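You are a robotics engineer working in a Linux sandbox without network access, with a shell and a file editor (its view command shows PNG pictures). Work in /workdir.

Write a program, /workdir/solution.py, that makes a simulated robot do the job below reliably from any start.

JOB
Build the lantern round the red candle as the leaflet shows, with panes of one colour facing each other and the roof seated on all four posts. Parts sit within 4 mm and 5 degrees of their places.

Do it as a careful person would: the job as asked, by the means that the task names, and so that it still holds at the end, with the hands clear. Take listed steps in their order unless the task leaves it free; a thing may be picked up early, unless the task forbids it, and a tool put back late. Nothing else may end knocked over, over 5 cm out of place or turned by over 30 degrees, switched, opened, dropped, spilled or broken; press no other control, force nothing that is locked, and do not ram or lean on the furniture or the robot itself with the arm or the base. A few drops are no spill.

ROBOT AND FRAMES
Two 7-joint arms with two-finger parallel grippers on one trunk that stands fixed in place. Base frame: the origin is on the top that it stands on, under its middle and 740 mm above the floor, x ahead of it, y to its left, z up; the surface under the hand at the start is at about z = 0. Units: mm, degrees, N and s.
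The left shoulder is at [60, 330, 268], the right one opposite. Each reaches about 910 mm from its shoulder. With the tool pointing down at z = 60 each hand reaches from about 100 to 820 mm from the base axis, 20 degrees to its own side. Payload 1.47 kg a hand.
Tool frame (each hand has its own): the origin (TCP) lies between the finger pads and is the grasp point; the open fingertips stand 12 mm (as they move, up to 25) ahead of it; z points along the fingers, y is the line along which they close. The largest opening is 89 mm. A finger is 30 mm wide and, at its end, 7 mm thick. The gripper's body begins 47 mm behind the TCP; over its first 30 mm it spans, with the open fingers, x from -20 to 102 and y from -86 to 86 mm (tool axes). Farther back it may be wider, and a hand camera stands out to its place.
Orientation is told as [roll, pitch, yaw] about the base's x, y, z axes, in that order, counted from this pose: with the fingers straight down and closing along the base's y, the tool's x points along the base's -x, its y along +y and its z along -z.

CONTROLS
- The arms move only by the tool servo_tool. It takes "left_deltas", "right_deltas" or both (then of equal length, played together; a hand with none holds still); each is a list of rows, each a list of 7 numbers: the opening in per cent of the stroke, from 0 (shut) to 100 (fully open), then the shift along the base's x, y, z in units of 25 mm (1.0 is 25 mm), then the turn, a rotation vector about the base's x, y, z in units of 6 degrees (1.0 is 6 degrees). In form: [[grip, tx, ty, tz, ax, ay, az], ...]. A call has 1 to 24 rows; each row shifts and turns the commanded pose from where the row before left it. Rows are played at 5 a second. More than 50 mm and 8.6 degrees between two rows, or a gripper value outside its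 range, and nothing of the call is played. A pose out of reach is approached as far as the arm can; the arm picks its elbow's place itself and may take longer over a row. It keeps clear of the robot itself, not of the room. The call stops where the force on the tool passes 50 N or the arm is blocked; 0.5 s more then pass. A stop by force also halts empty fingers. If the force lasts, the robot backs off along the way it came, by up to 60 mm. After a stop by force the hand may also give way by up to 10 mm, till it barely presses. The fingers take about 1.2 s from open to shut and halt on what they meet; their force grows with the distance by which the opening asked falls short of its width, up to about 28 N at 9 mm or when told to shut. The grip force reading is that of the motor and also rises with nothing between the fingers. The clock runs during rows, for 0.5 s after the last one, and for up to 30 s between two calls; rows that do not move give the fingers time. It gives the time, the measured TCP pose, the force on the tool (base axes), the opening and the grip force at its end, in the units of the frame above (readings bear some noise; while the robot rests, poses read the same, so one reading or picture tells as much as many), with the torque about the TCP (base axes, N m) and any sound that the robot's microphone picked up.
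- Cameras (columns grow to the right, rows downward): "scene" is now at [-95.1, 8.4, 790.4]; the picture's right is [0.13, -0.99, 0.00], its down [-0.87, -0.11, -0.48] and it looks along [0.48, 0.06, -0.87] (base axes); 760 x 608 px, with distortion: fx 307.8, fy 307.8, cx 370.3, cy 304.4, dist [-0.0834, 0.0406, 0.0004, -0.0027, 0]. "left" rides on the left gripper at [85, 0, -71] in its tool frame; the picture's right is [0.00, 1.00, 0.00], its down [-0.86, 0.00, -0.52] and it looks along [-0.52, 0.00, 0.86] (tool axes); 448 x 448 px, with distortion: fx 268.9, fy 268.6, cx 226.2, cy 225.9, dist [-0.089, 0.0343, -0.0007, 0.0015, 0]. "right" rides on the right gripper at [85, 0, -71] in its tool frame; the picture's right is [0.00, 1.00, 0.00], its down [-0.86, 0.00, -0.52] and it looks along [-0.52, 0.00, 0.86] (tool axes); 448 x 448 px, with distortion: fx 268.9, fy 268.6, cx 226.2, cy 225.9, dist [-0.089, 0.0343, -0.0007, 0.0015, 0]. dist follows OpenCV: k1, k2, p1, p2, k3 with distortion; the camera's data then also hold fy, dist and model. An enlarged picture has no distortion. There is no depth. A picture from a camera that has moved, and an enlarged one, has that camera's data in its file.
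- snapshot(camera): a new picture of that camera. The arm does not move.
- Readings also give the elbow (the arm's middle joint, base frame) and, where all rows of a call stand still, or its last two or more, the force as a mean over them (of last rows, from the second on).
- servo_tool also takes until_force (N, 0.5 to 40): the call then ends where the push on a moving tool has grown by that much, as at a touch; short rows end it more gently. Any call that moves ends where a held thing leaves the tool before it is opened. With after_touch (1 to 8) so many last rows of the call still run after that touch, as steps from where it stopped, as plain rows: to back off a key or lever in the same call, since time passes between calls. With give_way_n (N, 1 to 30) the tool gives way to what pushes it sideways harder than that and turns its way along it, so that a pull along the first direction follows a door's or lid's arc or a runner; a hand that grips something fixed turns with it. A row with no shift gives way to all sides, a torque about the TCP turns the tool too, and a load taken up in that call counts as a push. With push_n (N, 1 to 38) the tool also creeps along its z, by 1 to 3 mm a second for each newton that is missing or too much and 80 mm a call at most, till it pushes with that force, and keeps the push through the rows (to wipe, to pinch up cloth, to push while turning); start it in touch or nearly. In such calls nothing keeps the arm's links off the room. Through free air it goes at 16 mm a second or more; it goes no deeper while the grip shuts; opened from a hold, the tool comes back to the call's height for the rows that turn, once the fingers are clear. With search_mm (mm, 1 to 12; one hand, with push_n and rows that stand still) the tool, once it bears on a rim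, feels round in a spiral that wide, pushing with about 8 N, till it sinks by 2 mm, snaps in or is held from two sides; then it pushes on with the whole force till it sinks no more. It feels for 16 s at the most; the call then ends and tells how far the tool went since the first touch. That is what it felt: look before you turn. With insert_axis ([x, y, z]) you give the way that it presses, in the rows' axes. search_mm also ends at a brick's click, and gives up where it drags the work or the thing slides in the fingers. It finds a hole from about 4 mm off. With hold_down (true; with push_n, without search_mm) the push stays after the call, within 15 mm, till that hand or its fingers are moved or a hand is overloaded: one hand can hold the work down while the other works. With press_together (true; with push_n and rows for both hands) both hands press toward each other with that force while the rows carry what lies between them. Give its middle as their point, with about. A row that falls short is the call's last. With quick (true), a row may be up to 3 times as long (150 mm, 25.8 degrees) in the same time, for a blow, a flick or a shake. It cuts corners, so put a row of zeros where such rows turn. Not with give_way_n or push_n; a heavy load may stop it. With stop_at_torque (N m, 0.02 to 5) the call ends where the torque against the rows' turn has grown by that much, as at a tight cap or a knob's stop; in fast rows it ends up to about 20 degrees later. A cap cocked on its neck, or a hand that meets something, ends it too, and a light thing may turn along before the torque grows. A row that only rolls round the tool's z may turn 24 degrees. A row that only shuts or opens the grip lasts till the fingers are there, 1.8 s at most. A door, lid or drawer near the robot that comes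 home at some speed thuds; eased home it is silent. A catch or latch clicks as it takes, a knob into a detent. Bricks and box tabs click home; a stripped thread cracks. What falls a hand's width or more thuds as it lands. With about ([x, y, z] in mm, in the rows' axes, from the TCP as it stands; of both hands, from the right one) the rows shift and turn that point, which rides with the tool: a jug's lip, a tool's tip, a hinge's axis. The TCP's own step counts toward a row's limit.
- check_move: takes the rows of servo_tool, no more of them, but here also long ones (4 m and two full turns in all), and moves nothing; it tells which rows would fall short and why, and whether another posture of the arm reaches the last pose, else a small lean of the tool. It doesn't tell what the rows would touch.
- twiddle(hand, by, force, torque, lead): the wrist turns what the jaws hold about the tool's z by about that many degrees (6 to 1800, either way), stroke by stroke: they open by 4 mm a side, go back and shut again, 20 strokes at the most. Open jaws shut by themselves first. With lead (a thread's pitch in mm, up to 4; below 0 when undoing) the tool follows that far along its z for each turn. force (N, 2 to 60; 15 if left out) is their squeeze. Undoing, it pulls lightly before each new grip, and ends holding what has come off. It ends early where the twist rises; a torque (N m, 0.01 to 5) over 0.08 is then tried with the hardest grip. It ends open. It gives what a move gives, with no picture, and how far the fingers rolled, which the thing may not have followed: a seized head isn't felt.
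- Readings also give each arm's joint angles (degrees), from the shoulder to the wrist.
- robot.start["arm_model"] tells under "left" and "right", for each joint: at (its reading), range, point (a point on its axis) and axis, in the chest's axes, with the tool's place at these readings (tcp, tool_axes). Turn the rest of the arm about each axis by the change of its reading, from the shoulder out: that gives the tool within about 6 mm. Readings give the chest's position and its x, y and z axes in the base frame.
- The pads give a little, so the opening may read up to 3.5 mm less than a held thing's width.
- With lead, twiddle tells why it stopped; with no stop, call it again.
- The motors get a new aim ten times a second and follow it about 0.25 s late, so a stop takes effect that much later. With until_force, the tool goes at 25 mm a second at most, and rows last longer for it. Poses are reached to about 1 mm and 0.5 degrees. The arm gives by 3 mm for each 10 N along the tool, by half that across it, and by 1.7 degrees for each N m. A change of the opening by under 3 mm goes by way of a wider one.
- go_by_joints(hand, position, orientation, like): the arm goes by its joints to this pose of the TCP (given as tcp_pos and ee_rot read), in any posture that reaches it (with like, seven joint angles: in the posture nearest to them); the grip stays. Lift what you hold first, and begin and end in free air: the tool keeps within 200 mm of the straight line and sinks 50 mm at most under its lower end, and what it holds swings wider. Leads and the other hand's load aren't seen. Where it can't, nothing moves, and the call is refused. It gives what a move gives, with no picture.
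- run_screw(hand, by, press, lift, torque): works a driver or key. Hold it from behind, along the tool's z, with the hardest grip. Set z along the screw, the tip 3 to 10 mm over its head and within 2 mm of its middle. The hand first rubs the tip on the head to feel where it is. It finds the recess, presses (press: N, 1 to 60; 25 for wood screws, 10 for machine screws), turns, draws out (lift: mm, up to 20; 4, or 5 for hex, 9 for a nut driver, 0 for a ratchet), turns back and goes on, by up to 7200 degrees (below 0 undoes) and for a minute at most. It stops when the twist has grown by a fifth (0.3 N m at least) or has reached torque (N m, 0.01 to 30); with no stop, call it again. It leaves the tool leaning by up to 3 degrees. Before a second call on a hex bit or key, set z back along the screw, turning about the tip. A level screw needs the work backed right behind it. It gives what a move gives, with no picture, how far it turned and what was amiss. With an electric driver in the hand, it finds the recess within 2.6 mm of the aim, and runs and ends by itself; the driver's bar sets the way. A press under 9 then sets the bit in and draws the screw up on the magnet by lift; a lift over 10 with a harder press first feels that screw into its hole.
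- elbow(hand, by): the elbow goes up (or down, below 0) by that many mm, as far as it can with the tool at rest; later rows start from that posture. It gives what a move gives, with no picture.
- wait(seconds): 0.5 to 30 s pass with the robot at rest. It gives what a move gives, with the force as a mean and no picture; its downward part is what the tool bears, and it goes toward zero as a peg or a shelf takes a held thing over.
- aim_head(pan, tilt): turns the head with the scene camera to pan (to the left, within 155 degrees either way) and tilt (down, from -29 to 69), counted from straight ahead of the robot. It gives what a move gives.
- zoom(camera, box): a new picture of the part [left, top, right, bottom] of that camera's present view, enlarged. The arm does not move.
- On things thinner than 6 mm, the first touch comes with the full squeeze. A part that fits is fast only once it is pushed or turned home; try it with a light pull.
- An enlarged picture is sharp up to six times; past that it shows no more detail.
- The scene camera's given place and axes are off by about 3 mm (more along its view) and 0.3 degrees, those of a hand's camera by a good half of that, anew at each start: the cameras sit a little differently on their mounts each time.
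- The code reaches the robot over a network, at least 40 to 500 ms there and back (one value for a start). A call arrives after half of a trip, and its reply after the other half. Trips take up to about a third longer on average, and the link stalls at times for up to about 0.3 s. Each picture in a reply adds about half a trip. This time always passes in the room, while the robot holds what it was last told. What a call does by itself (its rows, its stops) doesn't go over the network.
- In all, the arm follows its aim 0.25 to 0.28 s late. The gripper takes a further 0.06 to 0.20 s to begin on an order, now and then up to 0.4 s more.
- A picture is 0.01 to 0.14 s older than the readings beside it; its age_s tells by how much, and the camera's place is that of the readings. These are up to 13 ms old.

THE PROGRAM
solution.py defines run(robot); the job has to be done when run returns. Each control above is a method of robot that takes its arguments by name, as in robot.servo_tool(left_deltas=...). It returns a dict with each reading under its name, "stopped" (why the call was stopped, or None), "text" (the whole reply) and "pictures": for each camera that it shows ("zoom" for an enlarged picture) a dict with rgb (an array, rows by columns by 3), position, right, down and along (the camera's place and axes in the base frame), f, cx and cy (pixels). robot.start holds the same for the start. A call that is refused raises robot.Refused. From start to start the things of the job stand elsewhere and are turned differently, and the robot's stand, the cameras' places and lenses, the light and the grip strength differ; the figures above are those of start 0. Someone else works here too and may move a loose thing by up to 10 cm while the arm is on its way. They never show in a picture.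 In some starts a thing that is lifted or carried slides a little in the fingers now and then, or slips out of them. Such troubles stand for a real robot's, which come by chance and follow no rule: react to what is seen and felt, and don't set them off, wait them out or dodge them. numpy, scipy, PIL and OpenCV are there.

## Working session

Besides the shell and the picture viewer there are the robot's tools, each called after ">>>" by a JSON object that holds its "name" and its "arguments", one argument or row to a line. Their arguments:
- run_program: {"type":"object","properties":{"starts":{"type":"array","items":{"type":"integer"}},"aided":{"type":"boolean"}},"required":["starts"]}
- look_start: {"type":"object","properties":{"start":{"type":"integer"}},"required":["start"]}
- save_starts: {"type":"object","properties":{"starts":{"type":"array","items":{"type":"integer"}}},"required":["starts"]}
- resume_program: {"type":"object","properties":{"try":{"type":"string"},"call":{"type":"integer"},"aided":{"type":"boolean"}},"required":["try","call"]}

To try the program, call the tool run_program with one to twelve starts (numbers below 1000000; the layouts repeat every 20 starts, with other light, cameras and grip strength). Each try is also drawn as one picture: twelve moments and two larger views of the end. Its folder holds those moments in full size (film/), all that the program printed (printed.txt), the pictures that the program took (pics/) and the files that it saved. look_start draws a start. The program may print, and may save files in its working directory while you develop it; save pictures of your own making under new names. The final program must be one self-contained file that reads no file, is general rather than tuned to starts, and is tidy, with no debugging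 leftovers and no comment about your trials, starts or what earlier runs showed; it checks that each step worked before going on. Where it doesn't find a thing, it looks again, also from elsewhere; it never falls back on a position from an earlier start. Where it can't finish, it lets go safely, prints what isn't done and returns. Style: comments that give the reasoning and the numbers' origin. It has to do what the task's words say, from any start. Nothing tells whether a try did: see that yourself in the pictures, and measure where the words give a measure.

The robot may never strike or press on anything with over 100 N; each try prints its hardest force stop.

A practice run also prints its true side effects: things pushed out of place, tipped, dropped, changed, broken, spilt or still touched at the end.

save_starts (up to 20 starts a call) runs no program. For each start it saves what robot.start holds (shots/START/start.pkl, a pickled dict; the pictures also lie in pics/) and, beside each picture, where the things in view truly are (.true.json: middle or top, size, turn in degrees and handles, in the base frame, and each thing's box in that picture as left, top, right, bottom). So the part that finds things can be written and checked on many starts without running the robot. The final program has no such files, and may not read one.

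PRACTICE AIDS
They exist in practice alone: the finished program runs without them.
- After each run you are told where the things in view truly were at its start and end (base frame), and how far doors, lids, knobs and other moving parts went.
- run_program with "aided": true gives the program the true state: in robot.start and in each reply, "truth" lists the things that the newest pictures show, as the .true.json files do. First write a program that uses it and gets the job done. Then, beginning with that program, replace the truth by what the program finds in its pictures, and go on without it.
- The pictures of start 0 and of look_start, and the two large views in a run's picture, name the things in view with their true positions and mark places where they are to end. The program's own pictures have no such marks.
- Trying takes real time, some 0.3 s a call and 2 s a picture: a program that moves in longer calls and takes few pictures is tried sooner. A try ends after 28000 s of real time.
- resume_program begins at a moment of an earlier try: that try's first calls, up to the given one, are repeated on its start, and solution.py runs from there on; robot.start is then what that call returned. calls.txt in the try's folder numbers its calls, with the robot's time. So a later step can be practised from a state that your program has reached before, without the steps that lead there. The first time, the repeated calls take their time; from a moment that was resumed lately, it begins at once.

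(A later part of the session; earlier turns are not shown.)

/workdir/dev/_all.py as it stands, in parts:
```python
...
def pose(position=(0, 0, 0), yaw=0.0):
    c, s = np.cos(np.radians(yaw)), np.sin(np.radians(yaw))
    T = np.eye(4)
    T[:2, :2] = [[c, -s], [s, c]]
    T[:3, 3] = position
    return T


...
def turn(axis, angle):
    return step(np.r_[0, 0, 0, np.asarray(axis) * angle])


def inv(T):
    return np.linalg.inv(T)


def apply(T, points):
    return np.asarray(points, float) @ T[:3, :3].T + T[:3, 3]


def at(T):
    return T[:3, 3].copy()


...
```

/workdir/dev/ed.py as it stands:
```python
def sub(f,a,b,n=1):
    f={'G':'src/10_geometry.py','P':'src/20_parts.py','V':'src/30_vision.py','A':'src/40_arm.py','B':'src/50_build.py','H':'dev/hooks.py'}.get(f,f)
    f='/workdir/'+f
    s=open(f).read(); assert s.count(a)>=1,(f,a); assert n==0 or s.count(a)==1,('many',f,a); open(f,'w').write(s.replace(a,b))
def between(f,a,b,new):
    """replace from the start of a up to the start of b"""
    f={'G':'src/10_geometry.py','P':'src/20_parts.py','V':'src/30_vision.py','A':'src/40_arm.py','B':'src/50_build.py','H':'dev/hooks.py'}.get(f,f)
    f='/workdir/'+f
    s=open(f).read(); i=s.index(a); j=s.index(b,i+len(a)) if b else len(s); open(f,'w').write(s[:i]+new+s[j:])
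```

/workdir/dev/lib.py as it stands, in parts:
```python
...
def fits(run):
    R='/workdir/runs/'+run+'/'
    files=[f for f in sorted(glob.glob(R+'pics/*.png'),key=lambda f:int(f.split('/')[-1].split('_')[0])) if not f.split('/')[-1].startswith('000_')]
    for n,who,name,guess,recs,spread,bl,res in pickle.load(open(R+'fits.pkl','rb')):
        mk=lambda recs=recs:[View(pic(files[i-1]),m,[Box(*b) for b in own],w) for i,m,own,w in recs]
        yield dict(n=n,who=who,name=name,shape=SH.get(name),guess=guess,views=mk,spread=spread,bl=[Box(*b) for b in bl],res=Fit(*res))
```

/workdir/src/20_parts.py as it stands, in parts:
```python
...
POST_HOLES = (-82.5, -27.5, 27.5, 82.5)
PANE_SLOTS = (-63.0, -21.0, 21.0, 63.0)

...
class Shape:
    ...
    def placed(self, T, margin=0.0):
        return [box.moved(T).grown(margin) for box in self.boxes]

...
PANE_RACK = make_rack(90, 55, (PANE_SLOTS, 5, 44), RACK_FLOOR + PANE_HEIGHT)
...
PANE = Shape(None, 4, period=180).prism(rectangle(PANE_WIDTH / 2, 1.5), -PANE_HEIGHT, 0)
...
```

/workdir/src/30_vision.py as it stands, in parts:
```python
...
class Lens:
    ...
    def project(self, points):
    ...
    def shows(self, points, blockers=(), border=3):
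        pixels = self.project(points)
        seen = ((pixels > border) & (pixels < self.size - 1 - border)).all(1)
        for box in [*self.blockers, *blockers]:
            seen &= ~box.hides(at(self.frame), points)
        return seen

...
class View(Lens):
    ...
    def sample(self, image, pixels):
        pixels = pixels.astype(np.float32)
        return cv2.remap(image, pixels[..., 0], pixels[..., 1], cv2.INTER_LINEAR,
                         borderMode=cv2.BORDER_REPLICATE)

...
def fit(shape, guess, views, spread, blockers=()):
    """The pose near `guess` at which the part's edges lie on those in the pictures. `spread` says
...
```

View /workdir/dev/a.png

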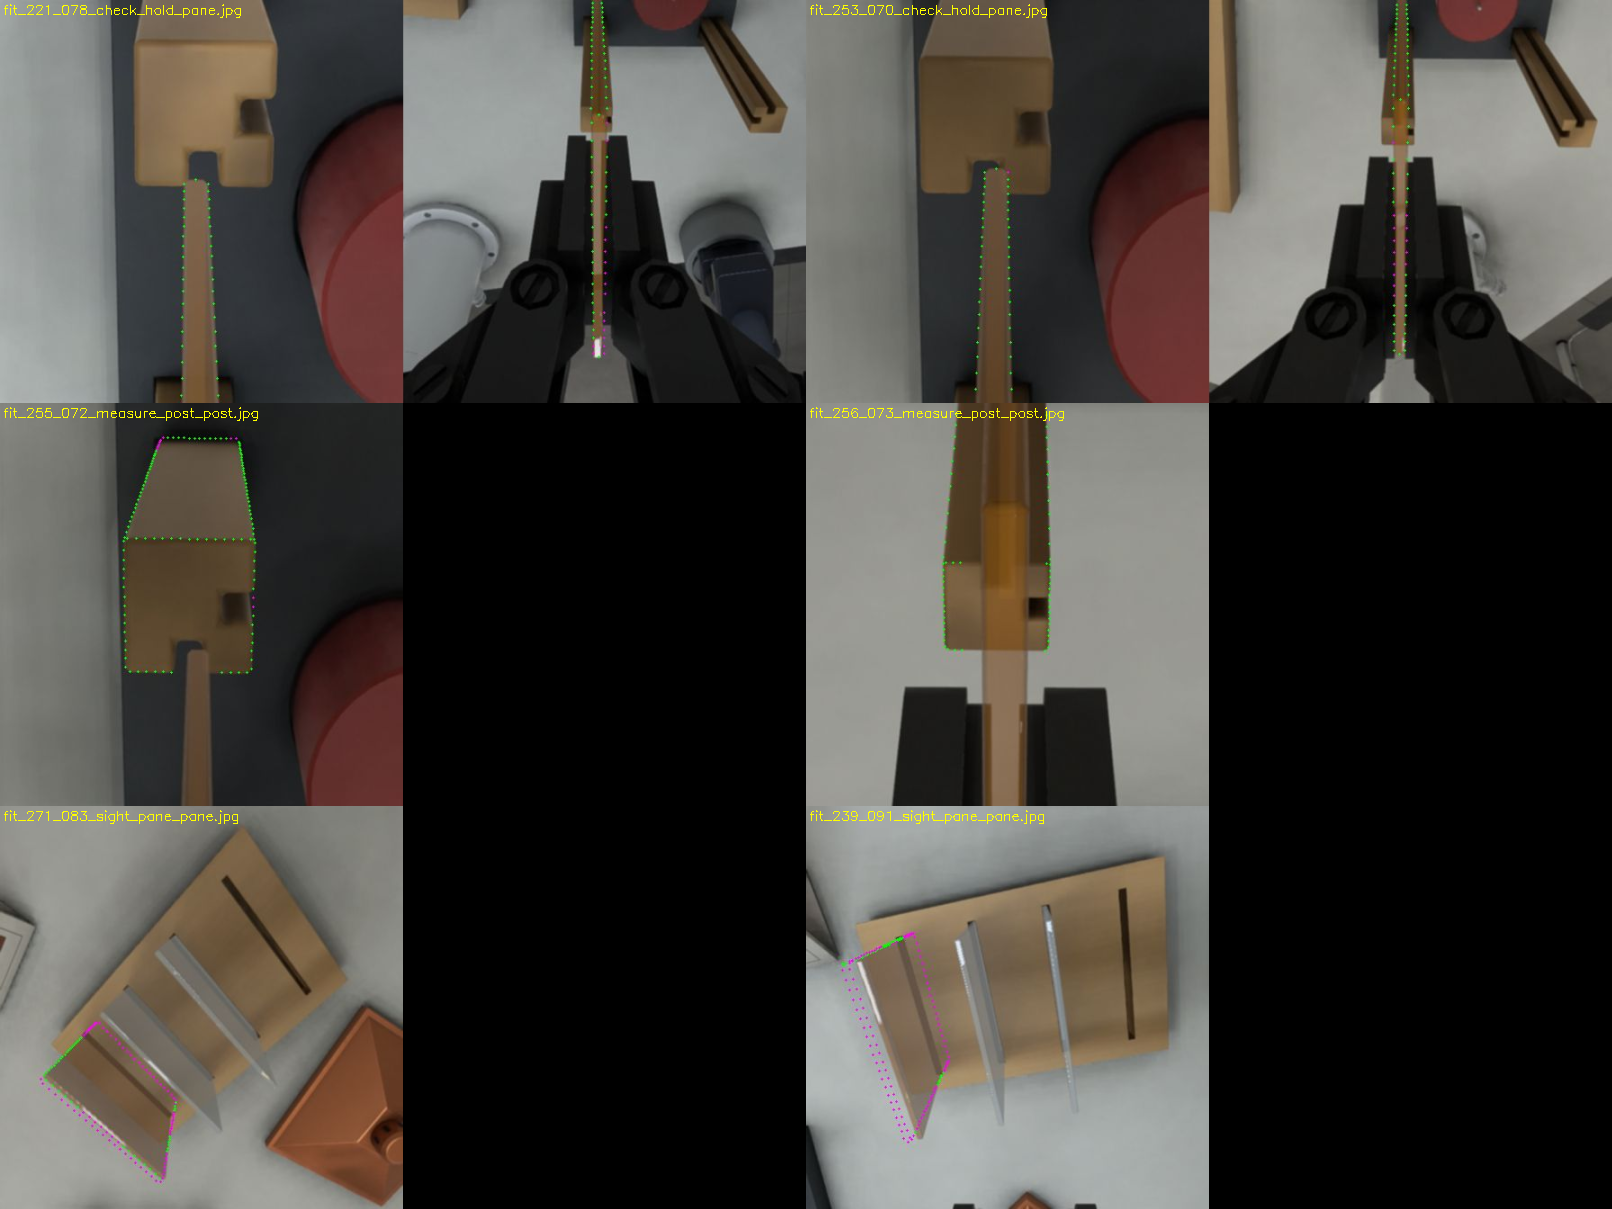

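```bash
cd /workdir/dev && python3 - <<'E'
from ed import *
sub('P','(-63.0, -21.0, 21.0, 63.0)','(-66.0, -22.0, 22.0, 66.0)')
E
cat > t3.py <<'E'
from lib import *
for run in ('014_start1','014_start11','014_start7','014_start8'):
  for f in fits(run):
    if f['name']=='pane block':
        v=f['views']()[0];R=f['res'].pose
        out='%s %d cam %s'%(run[4:],f['n'],apply(inv(R),at(v.frame)).round())
        for s in PANE_SLOTS:
            def tint(P):
                P=apply(R,P);P=P[v.shows(P)]
                if len(P)<4: return np.full(3,np.nan)
                return np.median(v.tint(v.sample(v.rgb,v.project(P)[None])[0]),1)
            y=np.linspace(-32,32,17)
            a=tint(np.c_[y*0+s,y,y*0+75]);b=tint(np.c_[y*0+s,y,y*0+30])
            T=R@pose([s,0,128],90)
            ff=max((fit(PANE,T@pose(-Z*109)@turn(X,l)@pose(Z*109),[v],(1,.5,.3,.3,.3,.5),PANE_RACK.placed(R,-.3)) for l in (-2,2)),key=lambda f:f.support)
            out+=' | h%3.0f s%.2f slot%.2f fit%.2f %4.1f'%(a[0],a[1],b[2],ff.support,(inv(T)@ff.pose)[1,3])
        print(out)
E
python3 t3.py
```

```text
start1 9 cam [358. 495. 787.] | h 45 s0.32 slot0.44 fit0.86  3.0 | h 42 s0.06 slot0.66 fit0.84 -3.6 | h 38 s0.05 slot0.68 fit0.86  3.2 | h 53 s0.51 slot0.47 fit0.96  3.3
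start1 200 cam [-29. -40. 334.] | h 44 s0.32 slot0.56 fit0.89  4.2 | h 39 s0.03 slot0.58 fit0.67  3.1 | h 39 s0.07 slot0.61 fit0.76  3.8 | h 48 s0.37 slot0.42 fit0.82  3.5
start1 205 cam [-60. -86. 274.] | h 41 s0.29 slot0.52 fit0.93  3.3 | h 43 s0.08 slot0.58 fit0.81 -4.0 | h 45 s0.10 slot0.52 fit0.84  2.7 | h 37 s0.19 slot0.51 fit0.80  2.9
start1 207 cam [-60. -83. 236.] | h 42 s0.28 slot0.60 fit0.89  3.3 | h 45 s0.09 slot0.62 fit0.77 -4.1 | h 45 s0.11 slot0.73 fit0.70  2.6 | h 38 s0.18 slot0.56 fit0.85  2.8
start1 237 cam [-35. -42. 332.] | h 56 s0.37 slot0.21 fit0.31  4.5 | h 39 s0.03 slot0.70 fit0.79 -3.7 | h 42 s0.08 slot0.62 fit0.80 -3.9 | h 49 s0.39 slot0.43 fit0.64  2.0
start11 9 cam [220. 563. 789.] | h 52 s0.49 slot0.45 fit0.93  3.1 | h 29 s0.06 slot0.65 fit0.86 -3.4 | h 28 s0.05 slot0.66 fit0.88  3.4 | h 45 s0.34 slot0.53 fit0.97  3.4
start11 201 cam [-27. -49. 329.] | h 44 s0.31 slot0.53 fit0.74  3.3 | h-57 s0.01 slot0.57 fit0.80  2.2 | h 35 s0.07 slot0.58 fit0.76  3.0 | h 48 s0.36 slot0.40 fit0.84  3.2
start11 206 cam [-64. -87. 274.] | h 46 s0.37 slot0.53 fit0.77  3.3 | h 41 s0.08 slot0.61 fit0.91 -3.6 | h 44 s0.10 slot0.55 fit0.82  3.1 | h 38 s0.17 slot0.55 fit0.78  3.4
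start11 208 cam [-60. -87. 234.] | h 40 s0.28 slot0.49 fit0.89  3.1 | h 39 s0.09 slot0.54 fit0.88 -3.7 | h 43 s0.11 slot0.72 fit0.81  3.1 | h 37 s0.16 slot0.49 fit0.70  3.4
start11 238 cam [ -9. -56. 328.] | h 56 s0.40 slot0.24 fit0.26 -4.0 | h 26 s0.03 slot0.83 fit0.80 -3.7 | h 33 s0.06 slot0.64 fit0.67  2.9 | h 45 s0.29 slot0.50 fit0.66  5.0
start7 9 cam [ 99. 452. 788.] | h 47 s0.37 slot0.56 fit0.96  3.3 | h 40 s0.05 slot0.74 fit0.91 -3.2 | h 35 s0.04 slot0.76 fit0.94  3.7 | h 42 s0.28 slot0.62 fit0.97  3.6
start7 233 cam [ 53.  16. 333.] | h 57 s0.64 slot0.38 fit0.95  3.9 | h 29 s0.04 slot0.61 fit0.95 -3.0 | h 28 s0.03 slot0.66 fit0.69  4.0 | h 61 s0.70 slot0.43 fit0.84  3.6
start7 238 cam [-65. -88. 275.] | h 47 s0.36 slot0.53 fit0.77  3.4 | h 43 s0.08 slot0.62 fit0.75 -3.9 | h 45 s0.10 slot0.56 fit0.84  3.0 | h 39 s0.18 slot0.55 fit0.85  2.8
start7 240 cam [-65. -86. 237.] | h 47 s0.36 slot0.52 fit0.78  3.4 | h 44 s0.09 slot0.59 fit0.74 -4.0 | h 46 s0.11 slot0.76 fit0.67  2.7 | h 37 s0.17 slot0.53 fit0.87  3.0
start7 270 cam [-40. -39. 332.] | h 57 s0.38 slot0.18 fit0.34 -5.3 | h 35 s0.05 slot0.60 fit0.67 -3.8 | h 41 s0.07 slot0.56 fit0.92  3.2 | h 50 s0.40 slot0.38 fit0.81  3.2
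start8 9 cam [294. 527. 792.] | h 55 s0.58 slot0.45 fit0.90  3.0 | h 38 s0.06 slot0.67 fit0.85 -3.6 | h 37 s0.05 slot0.68 fit0.87  3.2 | h 50 s0.44 slot0.51 fit0.98  3.3
start8 198 cam [-29. -47. 331.] | h 45 s0.32 slot0.54 fit0.97  2.7 | h -1 s0.01 slot0.59 fit0.49 -4.4 | h 45 s0.07 slot0.59 fit0.81  2.7 | h 49 s0.37 slot0.40 fit0.87  2.7
start8 203 cam [-62. -84. 271.] | h 47 s0.38 slot0.48 fit0.91  3.4 | h 42 s0.08 slot0.58 fit0.82 -3.7 | h 47 s0.11 slot0.52 fit0.83  3.1 | h 38 s0.19 slot0.52 fit0.82  3.2
start8 205 cam [-61. -82. 234.] | h 43 s0.28 slot0.57 fit0.95  3.3 | h 47 s0.09 slot0.60 fit0.80 -3.9 | h 47 s0.11 slot0.78 fit0.71  2.8 | h 38 s0.17 slot0.54 fit0.86  3.2
start8 237 cam [-10. -52. 329.] | h 56 s0.42 slot0.14 fit0.25 -3.9 | h 29 s0.03 slot0.76 fit0.88 -3.7 | h 44 s0.07 slot0.60 fit0.66  3.0 | h 47 s0.32 slot0.46 fit0.82  3.7
```

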